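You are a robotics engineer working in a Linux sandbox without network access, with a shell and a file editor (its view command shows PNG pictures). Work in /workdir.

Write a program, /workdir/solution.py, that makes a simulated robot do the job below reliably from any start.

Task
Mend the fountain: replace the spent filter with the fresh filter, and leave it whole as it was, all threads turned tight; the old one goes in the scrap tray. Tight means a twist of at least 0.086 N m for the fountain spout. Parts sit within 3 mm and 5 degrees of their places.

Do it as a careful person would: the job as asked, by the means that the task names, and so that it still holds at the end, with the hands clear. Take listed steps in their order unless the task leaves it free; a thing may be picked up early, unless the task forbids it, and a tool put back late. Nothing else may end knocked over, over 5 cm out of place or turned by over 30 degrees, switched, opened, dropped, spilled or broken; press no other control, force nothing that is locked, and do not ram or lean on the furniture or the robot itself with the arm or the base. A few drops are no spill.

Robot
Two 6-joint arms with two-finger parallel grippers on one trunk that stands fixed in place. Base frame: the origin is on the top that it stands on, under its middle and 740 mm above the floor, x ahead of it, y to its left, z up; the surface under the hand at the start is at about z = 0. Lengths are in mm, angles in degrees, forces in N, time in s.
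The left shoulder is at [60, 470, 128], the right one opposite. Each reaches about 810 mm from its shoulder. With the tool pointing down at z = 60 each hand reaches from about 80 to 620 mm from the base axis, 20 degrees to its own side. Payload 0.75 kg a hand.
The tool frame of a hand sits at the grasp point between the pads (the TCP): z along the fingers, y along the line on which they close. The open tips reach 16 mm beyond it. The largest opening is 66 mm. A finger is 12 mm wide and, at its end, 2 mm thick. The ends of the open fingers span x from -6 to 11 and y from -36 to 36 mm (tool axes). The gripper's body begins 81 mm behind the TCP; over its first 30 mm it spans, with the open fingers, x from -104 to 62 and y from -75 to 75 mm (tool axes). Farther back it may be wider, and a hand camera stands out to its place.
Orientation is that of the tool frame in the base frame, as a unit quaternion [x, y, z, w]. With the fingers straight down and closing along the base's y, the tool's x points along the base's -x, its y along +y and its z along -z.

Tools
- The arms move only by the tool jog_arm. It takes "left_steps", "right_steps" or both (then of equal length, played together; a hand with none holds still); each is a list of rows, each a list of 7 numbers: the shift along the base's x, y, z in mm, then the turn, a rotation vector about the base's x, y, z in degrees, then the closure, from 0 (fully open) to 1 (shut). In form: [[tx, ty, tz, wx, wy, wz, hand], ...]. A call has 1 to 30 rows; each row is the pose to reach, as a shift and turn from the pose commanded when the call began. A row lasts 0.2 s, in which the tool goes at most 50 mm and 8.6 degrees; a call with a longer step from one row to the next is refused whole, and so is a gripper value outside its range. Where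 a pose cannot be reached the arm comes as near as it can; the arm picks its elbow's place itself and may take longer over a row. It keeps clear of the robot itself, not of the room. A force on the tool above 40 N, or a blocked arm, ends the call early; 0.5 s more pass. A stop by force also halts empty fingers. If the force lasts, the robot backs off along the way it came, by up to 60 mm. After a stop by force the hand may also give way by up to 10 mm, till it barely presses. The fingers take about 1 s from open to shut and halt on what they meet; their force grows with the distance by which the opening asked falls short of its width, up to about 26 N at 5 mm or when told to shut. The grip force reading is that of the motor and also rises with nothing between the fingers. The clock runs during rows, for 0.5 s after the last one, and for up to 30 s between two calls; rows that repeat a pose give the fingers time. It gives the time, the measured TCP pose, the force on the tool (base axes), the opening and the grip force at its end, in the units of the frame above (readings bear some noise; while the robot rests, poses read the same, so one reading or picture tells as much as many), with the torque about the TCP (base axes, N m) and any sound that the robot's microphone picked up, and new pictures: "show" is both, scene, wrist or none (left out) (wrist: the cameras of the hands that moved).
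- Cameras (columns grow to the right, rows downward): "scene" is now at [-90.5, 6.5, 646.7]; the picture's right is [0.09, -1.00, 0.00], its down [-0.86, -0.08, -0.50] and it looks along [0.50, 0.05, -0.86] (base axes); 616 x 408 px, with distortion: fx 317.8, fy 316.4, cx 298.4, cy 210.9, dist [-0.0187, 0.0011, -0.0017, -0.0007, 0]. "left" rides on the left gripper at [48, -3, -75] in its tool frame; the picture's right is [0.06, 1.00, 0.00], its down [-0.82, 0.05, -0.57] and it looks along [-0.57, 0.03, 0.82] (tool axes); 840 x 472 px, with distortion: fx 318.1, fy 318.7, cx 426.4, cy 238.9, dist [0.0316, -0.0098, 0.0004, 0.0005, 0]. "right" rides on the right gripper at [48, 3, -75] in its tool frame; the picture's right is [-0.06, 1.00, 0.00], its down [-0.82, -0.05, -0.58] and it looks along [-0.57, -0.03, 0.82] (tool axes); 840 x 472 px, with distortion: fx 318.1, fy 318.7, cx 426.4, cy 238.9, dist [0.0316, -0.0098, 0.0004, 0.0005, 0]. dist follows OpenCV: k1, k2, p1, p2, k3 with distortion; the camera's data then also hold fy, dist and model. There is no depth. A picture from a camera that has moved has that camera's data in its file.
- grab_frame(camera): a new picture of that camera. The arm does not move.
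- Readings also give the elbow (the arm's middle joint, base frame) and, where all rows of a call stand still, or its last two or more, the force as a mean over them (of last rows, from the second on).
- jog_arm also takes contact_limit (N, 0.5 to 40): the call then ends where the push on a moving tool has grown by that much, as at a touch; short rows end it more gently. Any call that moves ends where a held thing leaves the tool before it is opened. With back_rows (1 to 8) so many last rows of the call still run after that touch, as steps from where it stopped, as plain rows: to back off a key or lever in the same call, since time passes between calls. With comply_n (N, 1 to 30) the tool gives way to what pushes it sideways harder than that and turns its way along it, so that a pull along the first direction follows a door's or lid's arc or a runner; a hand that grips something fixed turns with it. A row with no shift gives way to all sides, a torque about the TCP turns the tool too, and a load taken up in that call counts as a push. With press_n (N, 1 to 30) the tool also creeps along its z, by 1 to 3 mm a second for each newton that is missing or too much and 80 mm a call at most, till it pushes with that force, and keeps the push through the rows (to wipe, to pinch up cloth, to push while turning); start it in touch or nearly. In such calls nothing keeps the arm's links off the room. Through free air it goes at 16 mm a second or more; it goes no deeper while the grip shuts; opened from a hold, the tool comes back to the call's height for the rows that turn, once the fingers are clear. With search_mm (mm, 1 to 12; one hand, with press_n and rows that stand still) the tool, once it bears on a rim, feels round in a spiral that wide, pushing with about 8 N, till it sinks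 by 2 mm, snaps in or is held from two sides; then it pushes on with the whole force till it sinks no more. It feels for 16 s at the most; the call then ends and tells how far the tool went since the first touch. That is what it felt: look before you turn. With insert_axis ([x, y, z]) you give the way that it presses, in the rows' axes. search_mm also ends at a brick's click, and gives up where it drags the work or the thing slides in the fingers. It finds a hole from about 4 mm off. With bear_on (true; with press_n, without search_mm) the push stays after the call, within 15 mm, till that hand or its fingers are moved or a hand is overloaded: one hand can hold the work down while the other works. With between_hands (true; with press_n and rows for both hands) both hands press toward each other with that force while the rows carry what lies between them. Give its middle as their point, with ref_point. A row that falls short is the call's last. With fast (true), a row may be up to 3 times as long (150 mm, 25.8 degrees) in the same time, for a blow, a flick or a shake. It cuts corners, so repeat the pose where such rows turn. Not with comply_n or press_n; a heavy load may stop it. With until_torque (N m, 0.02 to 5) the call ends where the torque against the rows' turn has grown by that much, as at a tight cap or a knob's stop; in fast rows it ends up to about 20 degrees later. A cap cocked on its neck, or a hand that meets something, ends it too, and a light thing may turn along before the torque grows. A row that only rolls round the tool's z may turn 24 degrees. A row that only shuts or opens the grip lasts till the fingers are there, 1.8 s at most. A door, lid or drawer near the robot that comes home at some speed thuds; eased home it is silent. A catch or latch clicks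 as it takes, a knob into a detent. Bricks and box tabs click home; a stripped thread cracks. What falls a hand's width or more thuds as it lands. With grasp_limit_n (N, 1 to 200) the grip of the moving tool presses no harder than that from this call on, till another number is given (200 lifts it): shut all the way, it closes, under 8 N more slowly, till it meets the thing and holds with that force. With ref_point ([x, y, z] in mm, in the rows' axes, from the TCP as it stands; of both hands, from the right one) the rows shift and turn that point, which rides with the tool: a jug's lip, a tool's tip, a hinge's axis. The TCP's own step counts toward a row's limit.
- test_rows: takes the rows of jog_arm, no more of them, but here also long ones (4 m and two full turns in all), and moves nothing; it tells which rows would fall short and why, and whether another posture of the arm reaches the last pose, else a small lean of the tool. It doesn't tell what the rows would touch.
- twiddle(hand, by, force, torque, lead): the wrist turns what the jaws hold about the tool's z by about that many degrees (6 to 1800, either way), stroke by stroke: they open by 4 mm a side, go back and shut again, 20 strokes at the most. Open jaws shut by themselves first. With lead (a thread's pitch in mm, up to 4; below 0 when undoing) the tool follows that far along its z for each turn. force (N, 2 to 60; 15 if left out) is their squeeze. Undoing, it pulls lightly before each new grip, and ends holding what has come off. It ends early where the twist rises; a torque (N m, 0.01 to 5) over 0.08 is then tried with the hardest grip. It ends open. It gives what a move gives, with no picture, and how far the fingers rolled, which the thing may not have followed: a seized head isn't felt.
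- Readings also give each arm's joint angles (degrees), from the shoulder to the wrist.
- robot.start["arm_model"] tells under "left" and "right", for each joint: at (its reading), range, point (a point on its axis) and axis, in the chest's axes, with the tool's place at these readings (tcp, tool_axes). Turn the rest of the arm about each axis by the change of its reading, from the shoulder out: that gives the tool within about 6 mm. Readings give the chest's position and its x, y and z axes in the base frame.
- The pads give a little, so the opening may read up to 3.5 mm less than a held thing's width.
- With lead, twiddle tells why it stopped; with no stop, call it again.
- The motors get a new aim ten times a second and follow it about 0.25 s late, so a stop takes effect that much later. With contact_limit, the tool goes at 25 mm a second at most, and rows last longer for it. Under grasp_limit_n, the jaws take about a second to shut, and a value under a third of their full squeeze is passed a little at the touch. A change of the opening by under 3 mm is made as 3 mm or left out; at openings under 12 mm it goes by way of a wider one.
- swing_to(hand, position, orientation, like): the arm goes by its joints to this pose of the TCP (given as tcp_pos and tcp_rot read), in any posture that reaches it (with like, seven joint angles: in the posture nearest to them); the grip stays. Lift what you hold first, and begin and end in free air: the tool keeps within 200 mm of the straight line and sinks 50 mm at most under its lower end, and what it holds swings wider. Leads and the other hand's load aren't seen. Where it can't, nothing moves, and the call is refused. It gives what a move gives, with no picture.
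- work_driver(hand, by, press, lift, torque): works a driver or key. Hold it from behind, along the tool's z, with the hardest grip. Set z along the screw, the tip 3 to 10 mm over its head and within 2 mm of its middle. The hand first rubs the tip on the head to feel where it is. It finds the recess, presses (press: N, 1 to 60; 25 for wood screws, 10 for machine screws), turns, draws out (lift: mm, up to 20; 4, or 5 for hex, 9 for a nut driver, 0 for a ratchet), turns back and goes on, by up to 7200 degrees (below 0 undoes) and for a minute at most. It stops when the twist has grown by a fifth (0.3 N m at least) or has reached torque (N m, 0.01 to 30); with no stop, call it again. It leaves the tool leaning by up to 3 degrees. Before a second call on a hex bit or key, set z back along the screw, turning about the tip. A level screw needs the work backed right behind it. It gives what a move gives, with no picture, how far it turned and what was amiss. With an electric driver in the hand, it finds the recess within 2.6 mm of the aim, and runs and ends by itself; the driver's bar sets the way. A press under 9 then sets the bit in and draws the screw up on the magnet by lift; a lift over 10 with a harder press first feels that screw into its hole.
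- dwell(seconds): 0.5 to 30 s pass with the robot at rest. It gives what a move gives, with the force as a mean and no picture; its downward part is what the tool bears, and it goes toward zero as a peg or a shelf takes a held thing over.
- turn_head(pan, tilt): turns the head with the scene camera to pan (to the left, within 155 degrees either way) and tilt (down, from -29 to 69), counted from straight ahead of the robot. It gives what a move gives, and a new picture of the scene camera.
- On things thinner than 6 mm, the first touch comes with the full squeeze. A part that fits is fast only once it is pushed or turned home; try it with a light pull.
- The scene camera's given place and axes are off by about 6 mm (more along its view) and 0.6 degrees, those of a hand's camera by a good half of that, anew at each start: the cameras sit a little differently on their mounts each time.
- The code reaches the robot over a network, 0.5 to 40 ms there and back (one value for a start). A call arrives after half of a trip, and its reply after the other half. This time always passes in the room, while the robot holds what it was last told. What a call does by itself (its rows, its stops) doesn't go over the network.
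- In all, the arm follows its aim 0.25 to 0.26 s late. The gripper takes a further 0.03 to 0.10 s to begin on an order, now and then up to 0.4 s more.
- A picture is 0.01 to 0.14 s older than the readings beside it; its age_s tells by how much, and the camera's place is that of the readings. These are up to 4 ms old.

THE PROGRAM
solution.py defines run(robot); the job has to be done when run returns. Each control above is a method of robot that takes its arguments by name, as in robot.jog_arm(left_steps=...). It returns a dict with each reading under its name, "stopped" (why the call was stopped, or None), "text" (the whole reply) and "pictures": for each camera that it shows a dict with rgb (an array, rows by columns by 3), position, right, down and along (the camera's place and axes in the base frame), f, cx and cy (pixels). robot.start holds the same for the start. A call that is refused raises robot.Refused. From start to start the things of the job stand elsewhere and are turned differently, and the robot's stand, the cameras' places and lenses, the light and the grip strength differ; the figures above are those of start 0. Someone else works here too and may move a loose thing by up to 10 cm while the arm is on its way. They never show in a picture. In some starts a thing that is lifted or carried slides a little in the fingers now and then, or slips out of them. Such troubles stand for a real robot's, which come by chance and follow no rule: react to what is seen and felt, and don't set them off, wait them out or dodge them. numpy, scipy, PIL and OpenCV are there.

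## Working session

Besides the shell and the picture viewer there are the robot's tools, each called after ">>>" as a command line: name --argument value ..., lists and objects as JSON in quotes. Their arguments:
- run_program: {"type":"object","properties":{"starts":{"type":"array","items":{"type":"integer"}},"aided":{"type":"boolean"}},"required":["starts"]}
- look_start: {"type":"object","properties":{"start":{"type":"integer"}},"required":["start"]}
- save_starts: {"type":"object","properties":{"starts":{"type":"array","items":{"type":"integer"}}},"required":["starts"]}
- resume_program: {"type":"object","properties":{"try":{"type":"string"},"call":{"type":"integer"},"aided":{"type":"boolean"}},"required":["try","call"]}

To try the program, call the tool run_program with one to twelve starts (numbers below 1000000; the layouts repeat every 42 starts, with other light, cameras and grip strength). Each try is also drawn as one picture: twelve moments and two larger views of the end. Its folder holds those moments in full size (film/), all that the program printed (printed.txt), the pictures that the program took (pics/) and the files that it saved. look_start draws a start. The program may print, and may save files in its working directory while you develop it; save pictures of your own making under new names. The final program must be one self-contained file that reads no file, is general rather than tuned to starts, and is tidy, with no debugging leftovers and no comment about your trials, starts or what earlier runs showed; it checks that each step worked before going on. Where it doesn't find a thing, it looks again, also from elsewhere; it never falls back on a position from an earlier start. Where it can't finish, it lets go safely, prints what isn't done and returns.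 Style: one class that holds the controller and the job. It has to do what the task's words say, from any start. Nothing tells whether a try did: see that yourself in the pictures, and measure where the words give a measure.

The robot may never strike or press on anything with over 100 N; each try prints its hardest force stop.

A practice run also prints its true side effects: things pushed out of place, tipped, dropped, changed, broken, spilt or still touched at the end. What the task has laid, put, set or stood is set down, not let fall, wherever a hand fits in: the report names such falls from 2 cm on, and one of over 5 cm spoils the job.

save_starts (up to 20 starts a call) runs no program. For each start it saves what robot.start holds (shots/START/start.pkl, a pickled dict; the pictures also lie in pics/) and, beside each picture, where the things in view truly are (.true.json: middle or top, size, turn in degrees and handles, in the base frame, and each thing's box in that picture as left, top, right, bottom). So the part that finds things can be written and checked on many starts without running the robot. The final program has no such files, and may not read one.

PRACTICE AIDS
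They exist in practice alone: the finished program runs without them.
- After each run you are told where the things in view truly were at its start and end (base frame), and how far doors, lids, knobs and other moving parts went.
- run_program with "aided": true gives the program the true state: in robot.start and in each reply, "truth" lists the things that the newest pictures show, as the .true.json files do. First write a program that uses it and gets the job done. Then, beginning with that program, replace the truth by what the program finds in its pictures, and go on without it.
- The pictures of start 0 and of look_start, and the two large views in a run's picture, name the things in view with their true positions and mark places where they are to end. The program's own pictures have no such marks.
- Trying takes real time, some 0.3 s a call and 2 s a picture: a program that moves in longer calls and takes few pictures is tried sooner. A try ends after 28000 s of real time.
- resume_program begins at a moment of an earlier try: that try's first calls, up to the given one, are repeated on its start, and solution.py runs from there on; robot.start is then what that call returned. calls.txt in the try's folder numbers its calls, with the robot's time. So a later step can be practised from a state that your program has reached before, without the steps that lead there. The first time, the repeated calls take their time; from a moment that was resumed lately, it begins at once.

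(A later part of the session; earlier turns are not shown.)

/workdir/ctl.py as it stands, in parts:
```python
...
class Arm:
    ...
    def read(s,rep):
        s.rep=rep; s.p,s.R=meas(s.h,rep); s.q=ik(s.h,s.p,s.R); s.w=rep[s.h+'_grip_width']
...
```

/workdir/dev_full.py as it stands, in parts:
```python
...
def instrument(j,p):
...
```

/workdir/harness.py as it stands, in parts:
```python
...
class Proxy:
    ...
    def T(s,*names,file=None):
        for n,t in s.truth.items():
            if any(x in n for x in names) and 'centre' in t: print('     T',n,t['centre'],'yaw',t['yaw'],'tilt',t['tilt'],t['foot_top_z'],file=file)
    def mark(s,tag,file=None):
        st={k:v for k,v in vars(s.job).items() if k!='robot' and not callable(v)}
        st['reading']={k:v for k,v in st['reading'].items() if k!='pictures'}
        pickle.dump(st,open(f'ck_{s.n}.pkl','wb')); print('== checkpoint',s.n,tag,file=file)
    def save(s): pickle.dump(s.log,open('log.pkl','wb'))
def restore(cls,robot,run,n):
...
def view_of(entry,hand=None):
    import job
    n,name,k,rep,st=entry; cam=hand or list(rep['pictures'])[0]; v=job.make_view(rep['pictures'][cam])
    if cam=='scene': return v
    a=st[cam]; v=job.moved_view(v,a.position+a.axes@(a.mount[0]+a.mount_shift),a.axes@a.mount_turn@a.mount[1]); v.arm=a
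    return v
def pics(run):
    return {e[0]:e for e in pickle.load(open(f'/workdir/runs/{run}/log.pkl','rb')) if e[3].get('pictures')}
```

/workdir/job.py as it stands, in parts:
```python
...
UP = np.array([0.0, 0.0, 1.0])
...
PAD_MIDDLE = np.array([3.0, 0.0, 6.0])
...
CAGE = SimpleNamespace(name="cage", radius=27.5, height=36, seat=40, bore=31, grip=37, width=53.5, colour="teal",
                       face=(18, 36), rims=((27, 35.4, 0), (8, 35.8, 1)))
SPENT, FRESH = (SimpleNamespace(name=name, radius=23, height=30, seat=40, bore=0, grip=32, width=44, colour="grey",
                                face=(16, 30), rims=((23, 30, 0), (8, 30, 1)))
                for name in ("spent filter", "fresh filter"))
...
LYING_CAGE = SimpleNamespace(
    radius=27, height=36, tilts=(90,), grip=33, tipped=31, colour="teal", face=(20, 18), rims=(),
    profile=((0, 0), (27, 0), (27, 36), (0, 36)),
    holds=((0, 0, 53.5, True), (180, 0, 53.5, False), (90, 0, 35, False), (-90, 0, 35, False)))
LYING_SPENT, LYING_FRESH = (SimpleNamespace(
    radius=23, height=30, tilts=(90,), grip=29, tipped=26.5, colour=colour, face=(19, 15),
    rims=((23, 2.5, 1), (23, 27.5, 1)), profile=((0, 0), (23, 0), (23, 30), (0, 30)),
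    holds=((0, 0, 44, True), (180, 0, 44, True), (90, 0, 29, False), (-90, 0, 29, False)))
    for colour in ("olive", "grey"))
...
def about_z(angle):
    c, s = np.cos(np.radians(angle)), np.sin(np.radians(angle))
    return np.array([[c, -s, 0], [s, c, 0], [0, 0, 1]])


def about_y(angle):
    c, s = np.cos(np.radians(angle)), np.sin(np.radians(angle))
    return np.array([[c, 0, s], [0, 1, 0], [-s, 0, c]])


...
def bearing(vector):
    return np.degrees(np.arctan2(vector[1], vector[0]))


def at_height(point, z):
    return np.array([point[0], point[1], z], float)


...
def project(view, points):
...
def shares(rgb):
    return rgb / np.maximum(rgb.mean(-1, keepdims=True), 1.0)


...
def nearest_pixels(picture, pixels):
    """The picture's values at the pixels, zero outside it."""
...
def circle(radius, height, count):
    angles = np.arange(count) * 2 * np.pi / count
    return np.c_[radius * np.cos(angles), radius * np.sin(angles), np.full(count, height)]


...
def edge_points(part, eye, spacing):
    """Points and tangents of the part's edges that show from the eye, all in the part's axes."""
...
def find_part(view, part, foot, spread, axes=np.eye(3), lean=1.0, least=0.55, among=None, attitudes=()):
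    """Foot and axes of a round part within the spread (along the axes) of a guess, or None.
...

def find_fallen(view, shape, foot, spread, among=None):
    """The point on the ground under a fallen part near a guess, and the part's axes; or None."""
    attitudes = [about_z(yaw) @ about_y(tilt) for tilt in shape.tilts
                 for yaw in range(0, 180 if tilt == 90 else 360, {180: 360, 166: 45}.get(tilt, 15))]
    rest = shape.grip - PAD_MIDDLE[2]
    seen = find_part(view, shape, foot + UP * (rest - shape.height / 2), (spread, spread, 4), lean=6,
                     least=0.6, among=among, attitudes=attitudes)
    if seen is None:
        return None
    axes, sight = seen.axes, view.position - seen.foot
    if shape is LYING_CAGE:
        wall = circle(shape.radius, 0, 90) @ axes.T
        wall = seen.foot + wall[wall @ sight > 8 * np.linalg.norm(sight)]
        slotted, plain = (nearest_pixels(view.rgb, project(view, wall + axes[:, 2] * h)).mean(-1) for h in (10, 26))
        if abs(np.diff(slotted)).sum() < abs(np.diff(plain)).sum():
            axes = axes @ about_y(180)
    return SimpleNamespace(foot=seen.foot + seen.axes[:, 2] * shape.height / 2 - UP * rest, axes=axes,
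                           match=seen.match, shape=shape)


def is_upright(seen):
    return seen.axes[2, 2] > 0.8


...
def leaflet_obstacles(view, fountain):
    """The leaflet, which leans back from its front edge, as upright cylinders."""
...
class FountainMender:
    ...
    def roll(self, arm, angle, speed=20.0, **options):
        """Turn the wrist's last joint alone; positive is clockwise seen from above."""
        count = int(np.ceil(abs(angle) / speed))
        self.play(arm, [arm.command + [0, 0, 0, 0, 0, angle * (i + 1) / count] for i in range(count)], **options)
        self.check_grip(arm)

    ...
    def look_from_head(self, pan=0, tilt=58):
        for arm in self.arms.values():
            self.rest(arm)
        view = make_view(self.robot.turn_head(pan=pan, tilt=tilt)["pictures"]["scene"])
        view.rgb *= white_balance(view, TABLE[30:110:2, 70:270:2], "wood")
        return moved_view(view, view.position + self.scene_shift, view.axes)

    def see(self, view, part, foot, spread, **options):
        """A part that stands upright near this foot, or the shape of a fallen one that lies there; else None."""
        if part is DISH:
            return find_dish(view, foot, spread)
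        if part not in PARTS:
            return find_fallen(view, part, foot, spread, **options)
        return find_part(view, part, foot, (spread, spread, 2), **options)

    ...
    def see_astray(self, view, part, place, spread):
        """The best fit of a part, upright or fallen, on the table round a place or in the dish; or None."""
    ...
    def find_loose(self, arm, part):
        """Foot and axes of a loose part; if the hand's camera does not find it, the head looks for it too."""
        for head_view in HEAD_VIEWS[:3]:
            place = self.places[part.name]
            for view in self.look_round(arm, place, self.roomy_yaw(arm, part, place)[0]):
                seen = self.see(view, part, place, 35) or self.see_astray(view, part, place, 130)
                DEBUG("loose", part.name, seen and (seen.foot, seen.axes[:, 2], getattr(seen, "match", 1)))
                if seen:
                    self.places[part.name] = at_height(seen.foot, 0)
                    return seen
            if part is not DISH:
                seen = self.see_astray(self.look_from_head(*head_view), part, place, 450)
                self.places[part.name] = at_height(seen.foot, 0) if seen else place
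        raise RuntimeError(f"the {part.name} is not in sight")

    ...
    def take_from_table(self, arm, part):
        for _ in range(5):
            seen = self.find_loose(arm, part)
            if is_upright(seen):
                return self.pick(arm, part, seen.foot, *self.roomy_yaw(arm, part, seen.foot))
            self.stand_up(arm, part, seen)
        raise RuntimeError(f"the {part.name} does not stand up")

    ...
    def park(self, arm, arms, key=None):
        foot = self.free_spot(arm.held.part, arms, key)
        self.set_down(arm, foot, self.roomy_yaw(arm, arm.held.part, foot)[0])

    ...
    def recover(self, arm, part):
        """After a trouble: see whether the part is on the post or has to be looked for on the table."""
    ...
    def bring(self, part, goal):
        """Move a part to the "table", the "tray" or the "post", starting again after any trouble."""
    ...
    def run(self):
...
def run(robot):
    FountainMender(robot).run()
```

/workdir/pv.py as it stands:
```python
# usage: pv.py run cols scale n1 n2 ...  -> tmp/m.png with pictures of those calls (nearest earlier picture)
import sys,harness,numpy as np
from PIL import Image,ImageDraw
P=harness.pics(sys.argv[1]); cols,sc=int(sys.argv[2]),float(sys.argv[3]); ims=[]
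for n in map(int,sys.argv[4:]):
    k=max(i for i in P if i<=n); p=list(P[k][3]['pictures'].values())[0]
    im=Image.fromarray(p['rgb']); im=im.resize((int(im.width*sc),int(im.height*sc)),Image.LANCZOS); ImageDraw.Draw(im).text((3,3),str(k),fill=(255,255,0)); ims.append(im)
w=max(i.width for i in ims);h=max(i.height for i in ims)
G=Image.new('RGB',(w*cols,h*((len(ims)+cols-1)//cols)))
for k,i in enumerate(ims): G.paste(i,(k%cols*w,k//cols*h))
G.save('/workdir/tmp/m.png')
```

View /workdir/tmp/m.png

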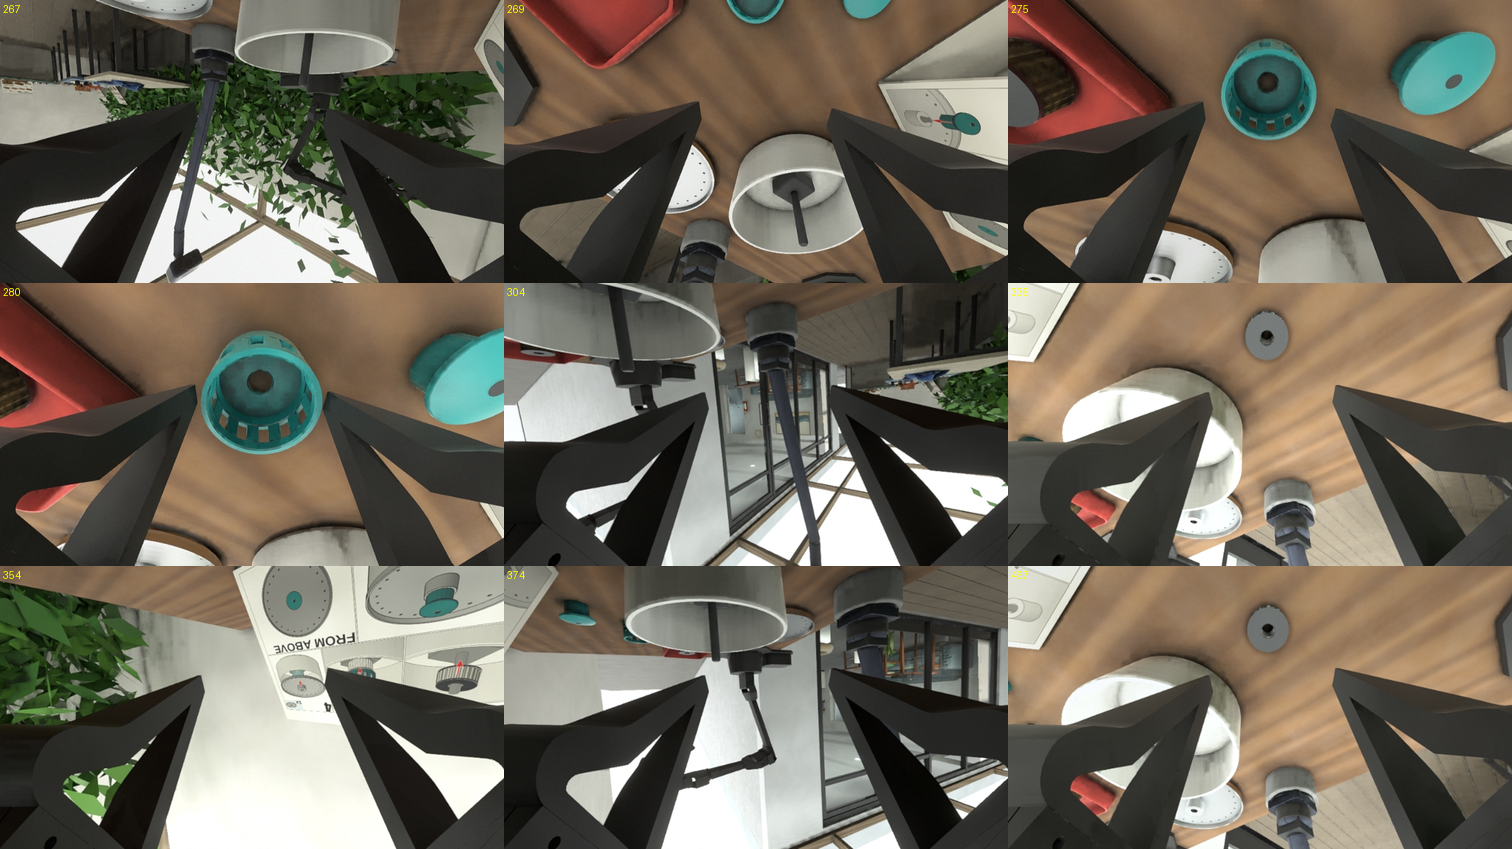

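```bash
cd /workdir && cat > t_match.py <<'EOF'
import harness, job, numpy as np, sys, re, time
from job import *
from multiprocessing import Pool
def plain(v,s):
    px=nearest_pixels(v.rgb,project(v,s.foot+np.r_[circle(15,36,40),circle(21,36,40)]@s.axes.T)); g=px.mean(-1)
    d=abs(g-np.roll(g,1))/g.mean()
    return np.percentile(d,75), np.median(abs(g-np.median(g)))/np.median(g)
def one(run):
    P=harness.pics(run); out=[]
    for n,e in P.items():
        cam=list(e[3]['pictures'])[0]
        if cam!='scene' and e[4][cam].held: continue
        v=harness.view_of(e)
        if cam!='scene': v.rgb*=v.arm.balance
        for t in e[3].get('truth',[]):
                if 'cage' in t['name'] and 'centre' in t and t['foot_top_z'][0]<5 and (t['tilt']<10 or t['tilt']>160):
                    s=find_part(v,CAGE,at_height(t['centre'],0),(20,20,2))
                    if s: out.append(f"{run[9:]}/{n} t{t['tilt']:.0f} d{np.linalg.norm(v.position-s.foot):.0f} %.3f %.3f"%plain(v,s))
    return out
with Pool(2) as p: L=sum(p.map(one,sys.argv[1:]),[])
L.sort(key=lambda l:-float(l.split()[-1]))
print(len(L)); print('\n'.join(L[:24]))
EOF
python t_match.py 032_start42 028_start44 028_start48 028_start63 028_start43 028_start47 028_start9 028_start21 028_start72 2>&1 | cut -c1-100
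python - <<'EOF'
import harness,job,numpy as np,rect
from job import *
P=harness.pics('032_start42')
for n in (271,275,280):
    v=harness.view_of(P[n]); v.rgb*=v.arm.balance
    for rims in (((27,0,0),),((27,0,0),(24.5,0,0)),((27,0,0),(24,0,0)),((27,0,0),(25,0,0))):
      for prof in (1,0):
        sh=SimpleNamespace(radius=27,height=36,tilts=(180,),grip=37-10,colour='teal',face=(18,0),rims=rims,profile=LYING_CAGE.profile)
        if not prof: del sh.profile
        s=find_part(v,sh,np.array([368,256,3.]),(20,20,4),lean=6,least=.3,attitudes=[about_y(180)])
        print(n,rims,prof,s and (s.foot,s.axes[:,2],round(s.match,2)))
EOF
```

```text
50
9/277 t0 d126 0.027 0.083
9/273 t0 d156 0.023 0.077
44/236 t0 d119 0.020 0.075
21/263 t0 d140 0.020 0.069
42/257 t0 d119 0.026 0.061
48/288 t0 d150 0.021 0.060
48/291 t0 d126 0.022 0.060
72/277 t0 d122 0.019 0.056
43/261 t0 d126 0.027 0.054
44/234 t0 d145 0.020 0.053
42/253 t0 d147 0.018 0.052
42/211 t0 d119 0.018 0.049
63/262 t0 d121 0.024 0.047
21/266 t0 d115 0.023 0.045
43/257 t0 d154 0.030 0.035
43/244 t0 d192 0.020 0.034
72/274 t0 d148 0.020 0.034
42/247 t0 d248 0.019 0.031
21/231 t0 d297 0.016 0.030
47/278 t0 d116 0.026 0.028
43/245 t0 d192 0.017 0.027
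42/205 t0 d248 0.013 0.024
47/274 t0 d142 0.032 0.023
42/209 t0 d146 0.019 0.022
271 ((27, 0, 0),) 1 (array([368.55, 256.41,  37.78]), array([-0.01, -0.01, -1.  ]), np.float64(0.98))
271 ((27, 0, 0),) 0 (array([368.6 , 256.47,  38.  ]), array([-0.  , -0.01, -1.  ]), np.float64(0.99))
271 ((27, 0, 0), (24.5, 0, 0)) 1 (array([368.38, 256.27,  37.33]), array([ 0.  , -0.01, -1.  ]), np.float64(0.88))
271 ((27, 0, 0), (24.5, 0, 0)) 0 (array([368.36, 256.26,  37.52]), array([ 0.01,  0.01, -1.  ]), np.float64(0.8))
271 ((27, 0, 0), (24, 0, 0)) 1 (array([368.49, 256.4 ,  37.64]), array([-0.  , -0.01, -1.  ]), np.float64(0.95))
271 ((27, 0, 0), (24, 0, 0)) 0 (array([368.57, 256.48,  38.16]), array([-0.  ,  0.01, -1.  ]), np.float64(0.94))
271 ((27, 0, 0), (25, 0, 0)) 1 (array([368.71, 256.49,  37.88]), array([-0.01, -0.01, -1.  ]), np.float64(0.72))
271 ((27, 0, 0), (25, 0, 0)) 0 (array([368.46, 256.25,  37.4 ]), array([ 0.01, -0.01, -1.  ]), np.float64(0.56))
275 ((27, 0, 0),) 1 (array([368.8 , 257.53,  37.35]), array([ 0., -0., -1.]), np.float64(0.96))
275 ((27, 0, 0),) 0 (array([368.8 , 257.53,  37.42]), array([ 0.01, -0.  , -1.  ]), np.float64(0.94))
275 ((27, 0, 0), (24.5, 0, 0)) 1 (array([368.77, 257.54,  37.36]), array([ 0., -0., -1.]), np.float64(0.82))
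275 ((27, 0, 0), (24.5, 0, 0)) 0 (array([368.78, 257.59,  37.57]), array([ 0.01,  0.  , -1.  ]), np.float64(0.7))
275 ((27, 0, 0), (24, 0, 0)) 1 (array([368.8 , 257.59,  37.34]), array([ 0.  , -0.01, -1.  ]), np.float64(0.74))
275 ((27, 0, 0), (24, 0, 0)) 0 (array([368.79, 257.65,  37.41]), array([ 0.01, -0.01, -1.  ]), np.float64(0.58))
275 ((27, 0, 0), (25, 0, 0)) 1 (array([368.76, 257.46,  37.2 ]), array([ 0., -0., -1.]), np.float64(0.82))
275 ((27, 0, 0), (25, 0, 0)) 0 (array([369.66, 257.55,  40.8 ]), array([ 0.09,  0.02, -1.  ]), np.float64(0.61))
280 ((27, 0, 0),) 1 (array([369.06, 257.73,  37.44]), array([ 0., -0., -1.]), np.float64(0.99))
280 ((27, 0, 0),) 0 (array([369.06, 257.74,  37.46]), array([ 0., -0., -1.]), np.float64(0.97))
280 ((27, 0, 0), (24.5, 0, 0)) 1 (array([369.06, 257.77,  37.49]), array([ 0., -0., -1.]), np.float64(0.89))
280 ((27, 0, 0), (24.5, 0, 0)) 0 (array([369.06, 257.8 ,  37.55]), array([ 0., -0., -1.]), np.float64(0.81))
280 ((27, 0, 0), (24, 0, 0)) 1 (array([369.06, 257.76,  37.43]), array([ 0., -0., -1.]), np.float64(0.76))
280 ((27, 0, 0), (24, 0, 0)) 0 (array([369.04, 258.23,  37.46]), array([ 0.01, -0.03, -1.  ]), np.float64(0.51))
280 ((27, 0, 0), (25, 0, 0)) 1 (array([369.02, 257.68,  37.36]), array([ 0., -0., -1.]), np.float64(0.82))
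280 ((27, 0, 0), (25, 0, 0)) 0 (array([369.02, 257.66,  37.3 ]), array([ 0.01,  0.  , -1.  ]), np.float64(0.73))
```

```bash
cd /workdir && python - <<'EOF'
import harness,job,numpy as np
from job import *
def mottle(view, points):
    grey = nearest_pixels(view.rgb, project(view, points)).mean(-1)
    return np.percentile(abs(np.diff(grey)), 75) / grey.mean()
P=harness.pics('032_start42')
for n in sorted(P):
    if n<205 or n>300: continue
    cam=list(P[n][3]['pictures'])[0]
    v=harness.view_of(P[n]); 
    if cam!='scene': v.rgb*=v.arm.balance
    s=find_part(v,CAGE,np.array([360,250,2.]),(50,50,2),least=.4)
    if s: print(n,s.foot,round(s.match,2),[round(float(mottle(v,s.foot+circle(r,36,c))),3) for r,c in ((15,40),(21,40),(21,24),(18,24))])
EOF
```

```text
205 [331.47 206.8    2.36] 0.84 [0.014, 0.014, 0.019, 0.018]
209 [331.99 207.89   1.78] 0.86 [0.015, 0.019, 0.026, 0.029]
211 [332.26 208.09   1.8 ] 0.88 [0.018, 0.017, 0.021, 0.033]
229 [322.35 201.81  -0.94] 0.41 [0.075, 0.081, 0.142, 0.148]
247 [353.66 249.19   1.68] 0.87 [0.015, 0.016, 0.021, 0.013]
249 [354.47 248.53   2.55] 0.78 [0.01, 0.012, 0.014, 0.007]
253 [354.87 249.85   2.06] 0.88 [0.02, 0.021, 0.028, 0.033]
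257 [355.07 250.13   2.  ] 0.88 [0.023, 0.026, 0.036, 0.028]
271 [368.52 256.3    2.66] 0.81 [0.115, 0.172, 0.208, 0.219]
275 [368.97 257.5    2.03] 0.79 [0.251, 0.14, 0.171, 0.252]
280 [369.16 257.68   2.03] 0.8 [0.204, 0.136, 0.191, 0.378]
```

```bash
cd /workdir && python - <<'EOF'
s=open('job.py').read()
s=s.replace('''LYING_SPENT, LYING_FRESH = (''','''UPENDED_CAGE = SimpleNamespace(
    radius=27, height=24, tilts=(180,), grip=30, tipped=27, colour="teal", face=(18, 0), rims=((27, 0, 0),),
    profile=LYING_CAGE.profile, holds=[(yaw, lean, 53.5, lean < 0) for yaw in range(0, 360, 30) for lean in (-38, 0)])
LYING_SPENT, LYING_FRESH = (''')
s=s.replace('''def find_fallen(view''','''def mottle(view, points):
    """How much the brightness changes along a line of points; the cage's slots raise it."""
    grey = nearest_pixels(cv2.GaussianBlur(view.rgb, (0, 0), 0.7), project(view, points)).mean(-1)
    return np.percentile(abs(np.diff(grey)), 75) / max(grey.mean(), 1.0)


def find_fallen(view''')
s=s.replace('''        slotted, plain = (nearest_pixels(view.rgb, project(view, wall + axes[:, 2] * h)).mean(-1) for h in (10, 26))
        if abs(np.diff(slotted)).sum() < abs(np.diff(plain)).sum():
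''','''        if mottle(view, wall + axes[:, 2] * 10) < mottle(view, wall + axes[:, 2] * 26):
''')
s=s.replace('''self.see_astray(view, part, place, 130)
''','''self.see_astray(view, part, place, 130)
                if part is CAGE and seen and is_upright(seen) and mottle(view, seen.foot + circle(21, 36, 40)) > 0.07:
                    seen = self.see(view, UPENDED_CAGE, seen.foot, 8)
''')
open('job.py','w').write(s)
EOF
python - <<'EOF'
import harness,job,numpy as np
from job import *
P=harness.pics('032_start42')
for n in (205,209,247,249,271,275,280):
    v=harness.view_of(P[n]); v.rgb*=v.arm.balance
    s=find_part(v,CAGE,np.array([360,250,2.]),(50,50,2)); u=find_fallen(v,UPENDED_CAGE,s.foot,8)
    print(n,round(mottle(v,s.foot+circle(21,36,40)),3),u and (u.foot,u.axes[:,2],round(u.match,2)))
for run,ns in (('032_start42',(223,227,229)),('028_start43',(393,395,399,405,409,428,432))):
  P=harness.pics(run)
  for n in ns:
    if n not in P: continue
    v=harness.view_of(P[n]); v.rgb*=v.arm.balance
    t=[t for t in P[n][3]['truth'] if 'cage' in t['name']]
    f=at_height(t[0]['centre'],0) if t else np.array([331,213,0.])
    u=find_fallen(v,LYING_CAGE,f,30); print(run,n,u and (u.axes[:,2],round(u.match,2)))
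EOF
cat > dev_res.py <<'EOF'
# resume from a checkpoint and carry on with the remaining steps
import sys; sys.path.insert(0,'/workdir')
from job import *
import job, harness, traceback, dev_full
RUN,N,FROM,TO,TROUBLED='032_start42',267,None,None,False
def run(robot):
    j,p=harness.restore(FountainMender,robot,RUN,N); dev_full.instrument(j,p)
    try:
        j.take_from_table(j.main,CAGE); j.park(j.main,[j.main]); p.T('cage')
    except Exception as e: print(p.n,traceback.format_exc()[-600:]); p.mark('end')
    finally: p.save()
EOF
cp dev_res.py solution.py
```

```text
205 0.012 (array([331.73, 206.73,   1.41]), array([ 0.02, -0.01, -1.  ]), np.float64(0.93))
209 0.016 (array([332.2 , 207.83,   0.98]), array([ 0., -0., -1.]), np.float64(0.97))
247 0.013 (array([353.61, 249.22,   1.27]), array([-0., -0., -1.]), np.float64(1.0))
249 0.008 (array([354.39, 248.4 ,   1.72]), array([-0.  , -0.02, -1.  ]), np.float64(0.93))
271 0.134 (array([368.53, 256.28,   1.86]), array([-0.  , -0.01, -1.  ]), np.float64(0.98))
275 0.115 (array([368.83, 257.48,   1.35]), array([ 0., -0., -1.]), np.float64(0.96))
280 0.126 (array([369.11, 257.7 ,   1.44]), array([ 0., -0., -1.]), np.float64(0.99))
032_start42 223 (array([-0.66, -0.75,  0.  ]), np.float64(0.92))
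032_start42 227 (array([-0.66, -0.75,  0.  ]), np.float64(0.94))
032_start42 229 (array([-0.66, -0.75,  0.  ]), np.float64(0.85))
028_start43 393 (array([-0.65,  0.76, -0.01]), np.float64(0.76))
028_start43 395 (array([-0.62,  0.78, -0.03]), np.float64(0.81))
028_start43 399 (array([-0.65,  0.76,  0.  ]), np.float64(0.92))
028_start43 405 (array([-0.65,  0.76, -0.01]), np.float64(0.8))
028_start43 409 (array([-0.65,  0.76,  0.01]), np.float64(0.92))
028_start43 428 (array([-0.65,  0.76, -0.02]), np.float64(0.76))
028_start43 432 (array([-0.65,  0.76,  0.01]), np.float64(0.9))
```

>>> resume_program --try "032_start42" --call 267 --aided true

```text
start 42: the program ran to its end; ended at 540 s after 81 calls; force stops 0; side effects: none; picture: runs/033_start42/film.png
truly, at the start (base frame, mm): fountain basin middle [253.0, 26.0, 61.0], turned -81.0 degrees; fresh filter middle [285.0, -296.0, 15.0], turned -64.0 degrees; drinking dish middle [253.0, 26.0, 97.0], turned -81.0 degrees; fountain spout middle [253.0, 26.0, 128.0], turned -81.0 degrees; scrap top [271.0, 380.0, 4.0], turned -100.0 degrees; leaflet middle [527.0, -119.0, 133.0], turned -90.0 degrees; scrap tray middle [271.0, 380.0, 18.0], turned -100.0 degrees
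truly, at the end (base frame, mm): fountain basin middle [253.0, 26.0, 61.0], turned -81.0 degrees; fresh filter middle [285.0, -296.0, 15.0], turned -64.0 degrees; filter cage middle [342.0, 211.0, 18.0], turned 32.0 degrees; drinking dish middle [85.0, 192.0, 16.0], turned -101.0 degrees; fountain spout middle [454.0, 195.0, 16.0], turned -37.0 degrees; spent filter middle [273.0, 378.0, 19.0], turned -25.0 degrees; scrap top [272.0, 380.0, 4.0], turned -100.0 degrees; scrap tray middle [272.0, 380.0, 18.0], turned -100.0 degrees; leaflet middle [527.0, -119.0, 133.0], turned -90.0 degrees
     T filter cage [342.0, 211.0, 18.0] yaw 32.0 tilt 0 [0.0, 36.0]
```

```bash
cd /workdir && ls runs/027_start41/*.pkl; cat > dev_res.py <<'EOF'
# resume from a checkpoint and carry on with the remaining steps
import sys; sys.path.insert(0,'/workdir')
from job import *
import job, harness, traceback, dev_full
RUN,N='027_start41',213
def run(robot):
    j,p=harness.restore(FountainMender,robot,RUN,N); dev_full.instrument(j,p)
    j.dish_yaw=getattr(j,'dish_yaw',0)
    try:
        j.leaflet=leaflet_obstacles(j.look_from_head(),j.fountain)
        j.recover(j.main,SPENT)
        j.bring(SPENT,'tray'); p.T('spent')
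    except Exception as e: print(p.n,traceback.format_exc()[-600:]); p.mark('end')
    finally: p.save()
EOF
cp dev_res.py solution.py
```

```text
runs/027_start41/ck_118.pkl
runs/027_start41/ck_145.pkl
runs/027_start41/ck_173.pkl
runs/027_start41/ck_213.pkl
runs/027_start41/ck_245.pkl
runs/027_start41/ck_276.pkl
runs/027_start41/ck_307.pkl
runs/027_start41/ck_338.pkl
runs/027_start41/ck_369.pkl
runs/027_start41/ck_400.pkl
runs/027_start41/ck_45.pkl
runs/027_start41/log.pkl
```

>>> resume_program --try "027_start41" --call 213 --aided true

```text
start 41: the program ran to its end; ended at 776 s after 183 calls; force stops 0; side effects: none; picture: runs/034_start41/film.png
truly, at the start (base frame, mm): fountain basin middle [193.0, -68.0, 61.0], turned -71.0 degrees; fresh filter middle [304.0, -286.0, 15.0], turned 132.0 degrees; drinking dish middle [193.0, -68.0, 97.0], turned -71.0 degrees; fountain spout middle [193.0, -68.0, 128.0], turned -71.0 degrees; scrap top [141.0, 283.0, 4.0], turned -73.0 degrees; leaflet middle [527.0, -112.0, 133.0], turned -89.0 degrees; scrap tray middle [141.0, 283.0, 18.0], turned -73.0 degrees
truly, at the end (base frame, mm): fountain basin middle [193.0, -68.0, 61.0], turned -71.0 degrees; fresh filter middle [304.0, -286.0, 15.0], turned 132.0 degrees; filter cage middle [252.0, -380.0, 18.0], turned -120.0 degrees; drinking dish middle [30.0, -230.0, 16.0], turned -46.0 degrees; fountain spout middle [210.0, -262.0, 16.0], turned -91.0 degrees; spent filter middle [402.0, 44.0, 22.0], turned -172.0 degrees; scrap top [140.0, 284.0, 4.0], turned -73.0 degrees; leaflet middle [527.0, -112.0, 133.0], turned -89.0 degrees; scrap tray middle [140.0, 284.0, 18.0], turned -73.0 degrees
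Starting again with the spent filter: it is no longer where it was.
   at call 251 ['take_from_table', 'stand_up', 'pick', 'close_in'] [396.82  46.32  61.33]
     T spent filter [401.0, 44.0, 22.0] yaw -172.0 tilt 90 [-10.0, 55.0]
Starting again with the spent filter: it is no longer where it was.
   at call 274 ['take_from_table', 'stand_up', 'pick', 'close_in'] [394.34  44.63  56.56]
     T spent filter [402.0, 44.0, 22.0] yaw -172.0 tilt 90 [-10.0, 55.0]
Starting again with the spent filter: it is no longer where it was.
   at call 296 ['take_from_table', 'stand_up', 'pick', 'close_in'] [396.75  41.65  56.57]
     T spent filter [402.0, 44.0, 22.0] yaw -172.0 tilt 90 [-10.0, 55.0]
Starting again with the spent filter: it is no longer where it was.
   at call 316 ['take_from_table', 'stand_up', 'pick', 'close_in'] [394.37  42.23  53.09]
     T spent filter [402.0, 44.0, 22.0] yaw -172.0 tilt 90 [-10.0, 55.0]
Starting again with the spent filter: it is no longer where it was.
   at call 336 ['take_from_table', 'stand_up', 'pick', 'close_in'] [395.23  44.32  55.6 ]
     T spent filter [402.0, 44.0, 22.0] yaw -172.0 tilt 90 [-10.0, 55.0]
Starting again with the spent filter: it is no longer where it was.
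   at call 354 ['take_from_table', 'stand_up', 'pick', 'close_in'] [394.17  42.54  55.85]
     T spent filter [402.0, 44.0, 22.0] yaw -172.0 tilt 90 [-10.0, 55.0]
Starting again with the spent filter: it is no longer where it was.
   at call 375 ['take_from_table', 'stand_up', 'pick', 'close_in'] [396.24  42.83  54.49]
     T spent filter [402.0, 44.0, 22.0] yaw -172.0 tilt 90 [-10.0, 55.0]
Starting again with the spent filter: it is no longer where it was.
   at call 395 ['take_from_table', 'stand_up', 'pick', 'close_in'] [394.46  41.64  55.97]
     T spent filter [402.0, 44.0, 22.0] yaw -172.0 tilt 90 [-10.0, 55.0]
396 Traceback (most recent call last):
  File "solution.py", line 12, in run
    j.bring(SPENT,'tray'); p.T('spent')
    ~~~~~~~^^^^^^^^^^^^^^
  File "/workdir/dev_full.py", line 12, in marked
    p.mark('before '+part.name+' '+goal,log); bring(part,goal); p.T(part.name,'basin',file=log)
                                              ~~~~~^^^^^^^^^^^
  File "/workdir/job.py", line 1331, in bring
    raise RuntimeError(f"the {part.name} does not get to the {goal}")
RuntimeError: the spent filter does not get to the tray

== checkpoint 396 end
```

```bash
cd /workdir && head -12 runs/034_start41/debug.txt | cut -c1-170; python -c "
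import harness;print([n for n in harness.pics('034_start41') if n<280])"; python pv.py 034_start41 2 0.85 240 245 250 274
```

```text
== checkpoint 220 before spent filter tray
223 loose spent filter None
225 loose spent filter None
227 loose spent filter None
229 loose spent filter None
231 loose spent filter None
233 loose spent filter None
237 loose spent filter (array([395.  ,  45.46,  -4.59]), array([-0.13,  0.99,  0.02]), np.float64(0.8418604651162791))
237 take spent filter [395.    45.46  -4.59] 97.47588970369746 6.8768262756923875 (90,) 0 44
== checkpoint 252 trouble
252 None
267 tray [136. 282.   4.] 105 13.867759252841834
[216, 220, 223, 225, 227, 229, 231, 233, 235, 237, 251, 252, 264, 267, 269, 274, 275]
```

View /workdir/tmp/m.png

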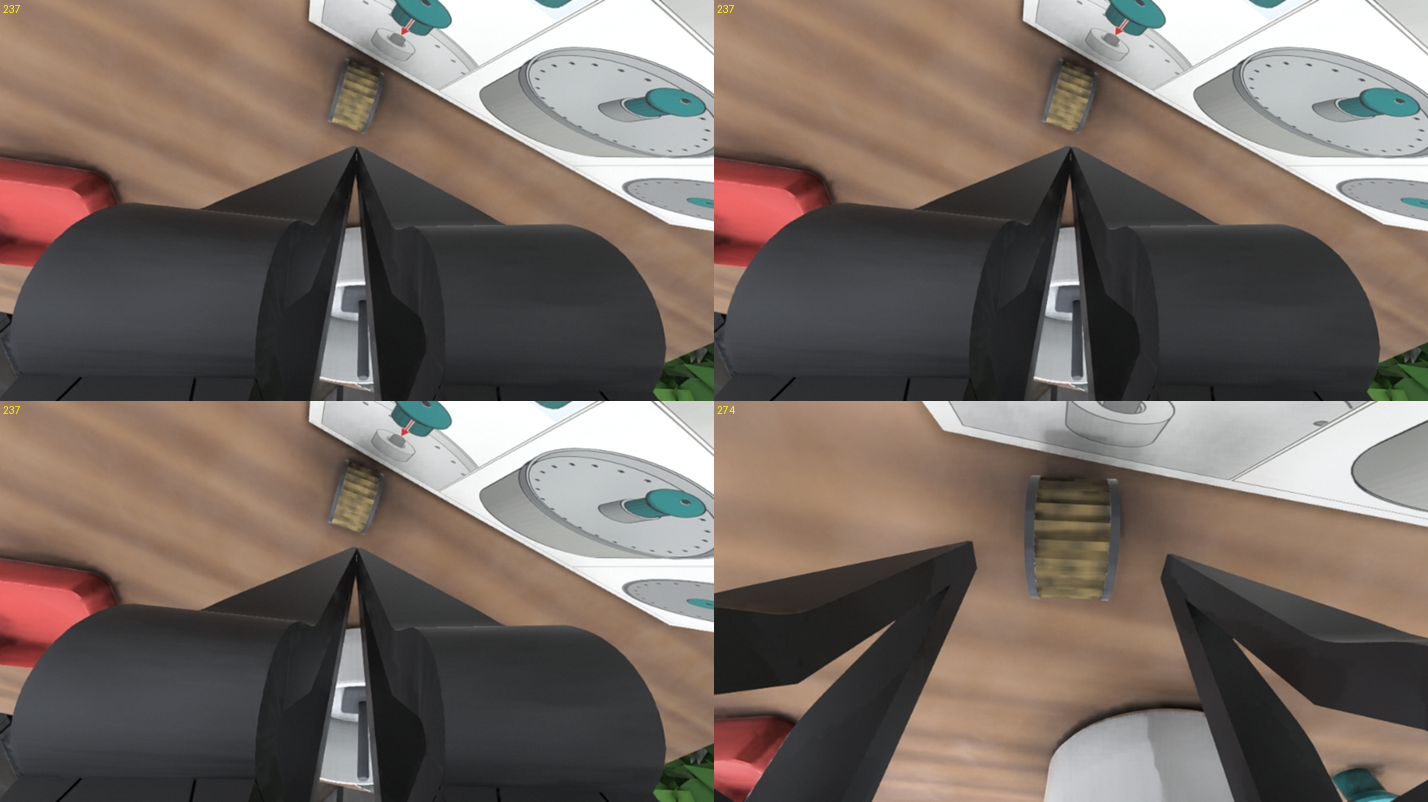

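```bash
cd /workdir && cat > t_dbg.py <<'EOF'
import harness,job,numpy as np,cv2
from job import *
from PIL import Image
P=harness.pics('034_start41'); ims=[]
for n in (237,251,274,296,316,336):
    v=harness.view_of(P[n]); v.rgb*=v.arm.balance
    f=np.array([395,45,-2.]); shape=LYING_SPENT
    att=[about_z(y)@about_y(90) for y in range(0,180,15)]
    rest=shape.grip-6
    s=find_part(v,shape,f+UP*(rest-15),(20,20,4),lean=6,least=.2,attitudes=att)
    print(n,s and (s.foot+s.axes[:,2]*15,s.axes[:,2],round(s.match,2)), shares(nearest_pixels(v.rgb,project(v,f+UP*44+circle(6,0,20))).mean(0)))
    im=cv2.resize(v.rgb.clip(0,255).astype(np.uint8),None,fx=2,fy=2,interpolation=cv2.INTER_CUBIC)
    c=project(v,f+UP*23)*2
    if s:
        pts,_=edge_points(shape,s.axes.T@(v.position-s.foot),3); 
        for x,y in project(v,s.foot+pts@s.axes.T)*2+.5: cv2.circle(im,(int(x),int(y)),1,(255,0,0),-1)
    im=np.pad(im,((250,250),(250,250),(0,0))); x,y=map(int,c); ims.append(im[y+30:y+470,x+30:x+470])
Image.fromarray(np.vstack([np.hstack(ims[:3]),np.hstack(ims[3:])])).save('tmp/m.png')
EOF
python t_dbg.py
```

```text
237 (array([395.16,  47.1 ,  20.95]), array([-0.16,  0.98,  0.08]), np.float64(0.63)) [1.21 1.06 0.73]
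251 (array([398.22,  45.54,  22.48]), array([-0.16,  0.99, -0.02]), np.float64(0.46)) [1.1  1.02 0.89]
274 (array([397.64,  44.24,  21.99]), array([-0.16,  0.99, -0.04]), np.float64(0.53)) [1.22 1.06 0.73]
296 (array([398.18,  44.83,  22.46]), array([-0.15,  0.99,  0.  ]), np.float64(0.53)) [1.21 1.06 0.73]
316 (array([397.8 ,  44.24,  22.23]), array([-0.17,  0.98, -0.05]), np.float64(0.58)) [1.22 1.05 0.73]
336 (array([397.92,  44.65,  22.17]), array([-0.16,  0.99, -0.03]), np.float64(0.49)) [1.22 1.06 0.73]
```

View /workdir/tmp/m.png

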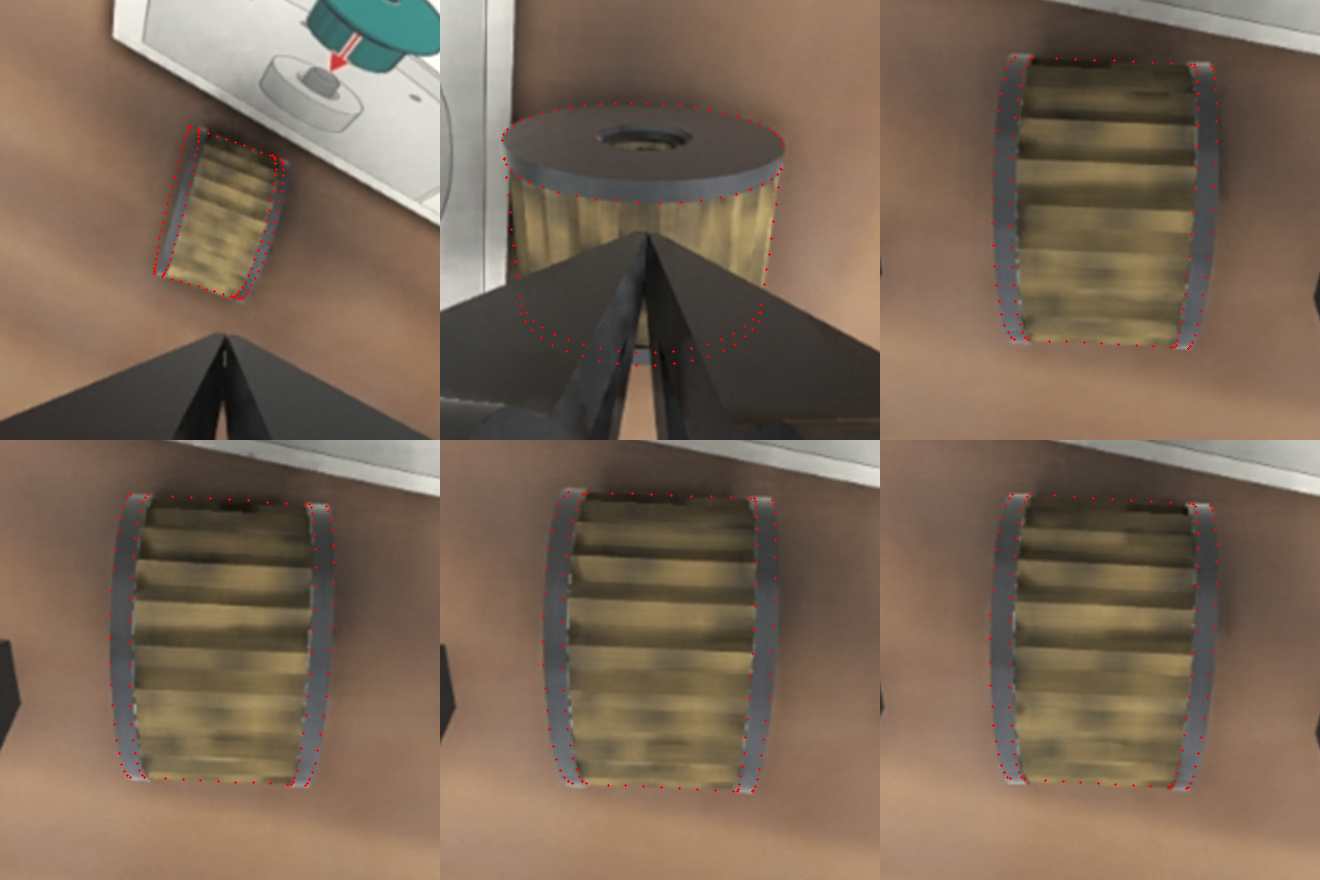

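```bash
cd /workdir && cat > t_dbg2.py <<'EOF'
import harness,job,numpy as np,cv2
from job import *
def views(run,ns):
    P=harness.pics(run); out=[]
    for n in sorted(P):
        if ns(n) and 'scene' not in P[n][3]['pictures']:
            v=harness.view_of(P[n]); v.rgb*=v.arm.balance; out.append((n,v))
    return out
S=[(v,np.array([396,45,-2.]),LYING_SPENT) for n,v in views('034_start41',lambda n:n in (237,269,274,296,316,336))]
S+=[(v,np.array([294,-175,-1.]),LYING_FRESH) for n,v in views('032_start42',lambda n:306<=n<=314)]
S+=[(v,np.array([293,-167,-1.]),LYING_FRESH) for n,v in views('032_start42',lambda n:376<=n<=383)]
att=[about_z(y)@about_y(90) for y in range(0,180,15)]
for cap,r in ((2.5,23),(3,23),(3.3,23),(3,22.5),(3,22),(3,0)):
    row=[]
    for v,f,sh in S:
        sh=SimpleNamespace(**vars(sh)); sh.rims=((23,cap,1),(23,30-cap,1))
        if r in (22.5,22): sh.profile=((0,0),(23,0),(23,cap),(r,cap+.01),(r,30-cap-.01),(23,30-cap),(23,30),(0,30)); sh.rims=()
        if r==0: sh.rims=()
        s=find_part(v,sh,f+UP*8,(20,20,4),lean=6,least=.2,attitudes=att)
        row.append(f"{s.match:.2f}/{s.foot[2]+s.axes[2,2]*15:.0f}" if s else '-')
    print(cap,r,*row)
EOF
python t_dbg2.py
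```

```text
2.5 23 0.55/20 0.51/18 0.53/22 0.49/23 0.52/22 0.34/24 0.91/18 0.70/21 0.65/22 0.78/19 0.73/21 0.73/22
3 23 0.74/21 0.60/20 0.72/23 0.73/23 0.75/23 0.40/24 0.93/21 0.71/21 0.69/21 0.71/20 0.71/21 0.78/22
3.3 23 0.82/25 0.60/22 0.69/23 0.78/23 0.71/24 0.42/15 0.80/23 0.72/22 0.75/21 0.84/23 0.74/22 0.74/22
3 22.5 0.62/7 0.61/20 0.75/24 0.68/22 0.70/23 0.53/16 0.85/23 0.81/22 0.76/22 0.81/23 0.82/22 0.71/23
3 22 0.61/19 0.62/16 0.61/23 0.45/16 0.44/18 0.38/17 0.79/23 0.53/22 0.58/22 0.60/10 0.59/22 0.58/23
3 0 0.61/17 0.62/25 0.65/15 0.82/23 0.75/23 0.58/13 0.81/19 0.57/18 0.70/22 0.85/21 0.84/22 0.67/23
```

```bash
cd /workdir && python - <<'EOF'
s=open('job.py').read()
s=s.replace('''    rims=((23, 2.5, 1), (23, 27.5, 1)), profile=((0, 0), (23, 0), (23, 30), (0, 30)),
''','''    rims=(), profile=((0, 0), (23, 0), (23, 3), (22.5, 3.01), (22.5, 26.99), (23, 27), (23, 30), (0, 30)),
''')
s=s.replace('''(spread, spread, 4), lean=6,
                     least=0.6, among=among''','''(spread, spread, 2.5), lean=6,
                     least=0.6 if spread > 20 else 0.45, among=among''')
open('job.py','w').write(s)
s=open('t_dbg2.py').read()
s=s[:s.index('att=')]+'''
for sp in (20,130):
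    row=[]
    for v,f,sh in S:
        s=find_fallen(v,sh,f,sp); row.append(f"{s.match:.2f}/{s.foot[2]:.0f}/{np.linalg.norm((s.foot-f)[:2]):.0f}" if s else '-')
    print(*row)
'''
open('t_dbg2.py','w').write(s)
EOF
python t_dbg2.py; cat t_fall.py | head -30; python t_fall.py 2>&1 | tail -30
```

```text
0.59/-1/1 0.75/0/2 0.45/-7/3 0.68/-1/3 0.58/-0/3 0.51/-4/2 0.84/0/2 0.81/-1/2 0.76/-1/2 0.77/-1/4 0.82/-1/0 0.71/-0/0
- 0.75/0/2 - 0.68/-1/3 - - 0.84/0/2 0.81/-1/2 0.76/-1/2 0.77/-1/4 0.82/-1/0 0.71/-0/0
from rect import *
import harness,time,job
from types import SimpleNamespace as NS
def draw(v,sh,s,c,txt=''):
    im=v.rgb.clip(0,255).astype(np.uint8); x,y=project(v,c).astype(int); h=int(np.clip(50*318/np.linalg.norm(v.position-c),25,150)); k=125/h
    x=int(np.clip(x,0,im.shape[1])); y=int(np.clip(y,0,im.shape[0]))
    im=cv2.resize(np.pad(im,((h,h),(h,h),(0,0)))[y:y+2*h,x:x+2*h],(250,250),interpolation=cv2.INTER_CUBIC)
    if s:
        foot=s.foot+UP*(sh.grip-6)-s.axes[:,2]*sh.height/2
        P,_=edge_points(sh,s.axes.T@(v.position-foot),2.5)
        for p in project(v,foot+P@s.axes.T): cv2.circle(im,(int((p[0]-x+h+.5)*k),int((p[1]-y+h+.5)*k)),1,(255,255,0),-1)
        a,b=[(int((p[0]-x+h+.5)*k),int((p[1]-y+h+.5)*k)) for p in project(v,[foot,foot+s.axes[:,2]*45])]; cv2.arrowedLine(im,a,b,(255,0,0),1)
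        txt+=f' {s.match:.2f}'
    cv2.putText(im,txt,(3,15),0,0.5,(255,255,0),1)
    return im
def get(e):
    v=harness.view_of(e)
    if 'scene' in e[3]['pictures']: v.rgb*=white_balance(v,TABLE[30:110:2,70:270:2],'wood')
    else: v.rgb*=v.arm.balance
    return v
if __name__=='__main__':
  ims=[]
  for run,part,c,ks in (('030_start42',SPOUT,[427,136,20],[242,260,262,264,266,268,270,272,277]),('029_start42',SPOUT,[434,216,20],[215,225,445])):
    P=harness.pics(run); c=np.array(c,float)
    for k in ks:
      e=P[max(i for i in P if i<=k)]; v=get(e); u=find_part(v,part,at_height(c,0),(130,130,2)); print(e[0],'upright',u and (u.foot,round(u.match,2)))
      for sh in FALLEN[part.name]:
        t=time.time(); s=find_fallen(v,sh,at_height(c+[20,-30,0],0),130,[(0,0,1,1)])
        print('   ',round(time.time()-t,1),s and (s.foot,round(bearing(s.axes[:,2])),round(np.degrees(np.arccos(s.axes[2,2]))),round(s.match,2)))
        ims.append(draw(v,sh,s,s.foot+UP*20 if s else c,str(e[0])))
262 upright None
    0.8 None
    0.5 (array([426.55, 135.76,   1.71]), -122, 180, np.float64(0.88))
264 upright None
    0.9 None
    0.6 (array([426.3 , 136.01,   1.04]), -37, 179, np.float64(0.94))
266 upright None
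    0.7 (array([422.52, 145.13,   1.18]), 117, 73, np.float64(0.64))
    0.5 (array([427.5 , 134.69,   0.16]), -96, 177, np.float64(0.7))
268 upright None
    0.9 (array([416.16, 135.07,  -1.45]), -170, 67, np.float64(0.62))
    0.5 (array([425.44, 136.32,   0.76]), 0, 179, np.float64(0.92))
270 upright None
    0.4 None
    0.3 None
272 upright (array([428.96, 135.68,  -1.28]), np.float64(0.58))
    0.7 (array([441.94, 136.66,  -4.66]), 7, 78, np.float64(0.62))
    0.6 (array([431.18, 136.7 ,   1.77]), -162, 168, np.float64(0.61))
277 upright None
    0.8 None
    0.6 (array([426.73, 137.23,   1.52]), -64, 179, np.float64(0.83))
215 upright (array([444.93, 190.57,   2.63]), np.float64(0.9))
    0.8 (array([440.99, 191.12,   2.17]), 169, 61, np.float64(0.64))
    0.6 None
225 upright None
    0.6 (array([432.54, 225.41,   1.96]), 105, 73, np.float64(0.76))
    0.6 None
445 upright None
    0.4 (array([448.72, 230.35,  -3.88]), 96, 82, np.float64(0.95))
    0.4 None
```

```bash
cd /workdir && python - <<'EOF'
s=open('job.py').read()
old=s[s.index("    rest = shape.grip - PAD_MIDDLE[2]\n"):s.index("    axes, sight = seen.axes, view.position - seen.foot")]
new='''    rest, half = shape.grip - PAD_MIDDLE[2], shape.height / 2
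    for reach, least in ((spread, 0.35), (4, 0.6 if spread > 20 else 0.5)):
        seen = find_part(view, shape, foot + UP * (rest - half), (reach, reach, 2.5), lean=6, least=least,
                         among=among, attitudes=attitudes)
        if seen is None:
            return None
        foot = at_height(seen.foot + seen.axes[:, 2] * half, foot[2])
        attitudes = [about_z(bearing(seen.axes[:, 1]) - 90 + yaw) @ about_y(tilt)
                     for tilt in shape.tilts for yaw in (-6, -2, 2, 6)]
'''
s=s.replace(old,new).replace("seen.axes[:, 2] * shape.height / 2 - UP * rest, axes=axes,\n                           match=seen.match, shape=shape)","seen.axes[:, 2] * half - UP * rest, axes=axes, match=seen.match, shape=shape)")
open('job.py','w').write(s)
EOF
python t_dbg2.py;  python t_fall.py 2>&1 | tail -39 | cut -c1-90 | paste - - -
```

```text
0.82/1/1 0.69/-2/4 0.57/-8/3 0.55/-8/3 0.56/-7/3 0.69/0/2 0.85/0/2 0.81/-1/2 0.81/-1/2 0.82/-1/4 0.82/-1/0 0.71/-0/0
0.82/1/1 0.69/-2/4 - - - 0.69/0/2 0.85/0/2 0.81/-1/2 0.81/-1/2 0.82/-1/4 0.82/-1/0 0.71/-0/0
242 upright (array([444.95, 181.34,   2.71]), np.float64(0.93))	    1.3 None	    1.1 None
260 upright None	    1.3 None	    1.0 (array([426.55, 135.84,   1.68]), -101, 180, np.float64(0.83))
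262 upright None	    1.3 None	    1.0 (array([426.55, 135.76,   1.71]), -141, 180, np.float64(0.88))
264 upright None	    1.4 (array([418.68, 143.46,  -0.88]), 140, 72, np.float64(0.63))	    1.0 (array([426.33, 136.  ,   0.96]), -34, 179, np.float64(0.95))
266 upright None	    1.1 (array([422.55, 144.96,   0.87]), 117, 73, np.float64(0.63))	    1.0 (array([427.75, 134.4 ,  -0.34]), -64, 178, np.float64(0.64))
268 upright None	    1.4 None	    0.9 (array([425.43, 136.32,   0.78]), 0, 179, np.float64(0.91))
270 upright None	    0.4 None	    0.4 None
272 upright (array([428.96, 135.68,  -1.28]), np.float64(0.58))	    1.2 None	    1.1 (array([431.41, 136.56,   1.49]), -164, 168, np.float64(0.64))
277 upright None	    1.3 None	    1.0 (array([426.73, 137.22,   1.49]), -64, 179, np.float64(0.81))
215 upright (array([444.93, 190.57,   2.63]), np.float64(0.9))	    1.1 (array([440.95, 191.56,   2.72]), 167, 61, np.float64(0.63))	    1.1 None
225 upright None	    1.0 (array([432.54, 225.41,   1.98]), 105, 73, np.float64(0.75))	    1.1 None
445 upright None	    0.7 (array([448.68, 230.31,  -3.86]), 96, 82, np.float64(0.94))	    0.8 (array([455.73, 219.98,  -0.11]), 175, 147, np.float64(0.65))
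```

```bash
cd /workdir && sed -i "s/j.recover(j.main,SPENT)/j.recover(j.arms['left'],SPENT)/; s/        j.leaflet=leaflet/        j.release(j.arms['left']); j.leaflet=leaflet/" dev_res.py && cp dev_res.py solution.py
```

```text
(no output)
```

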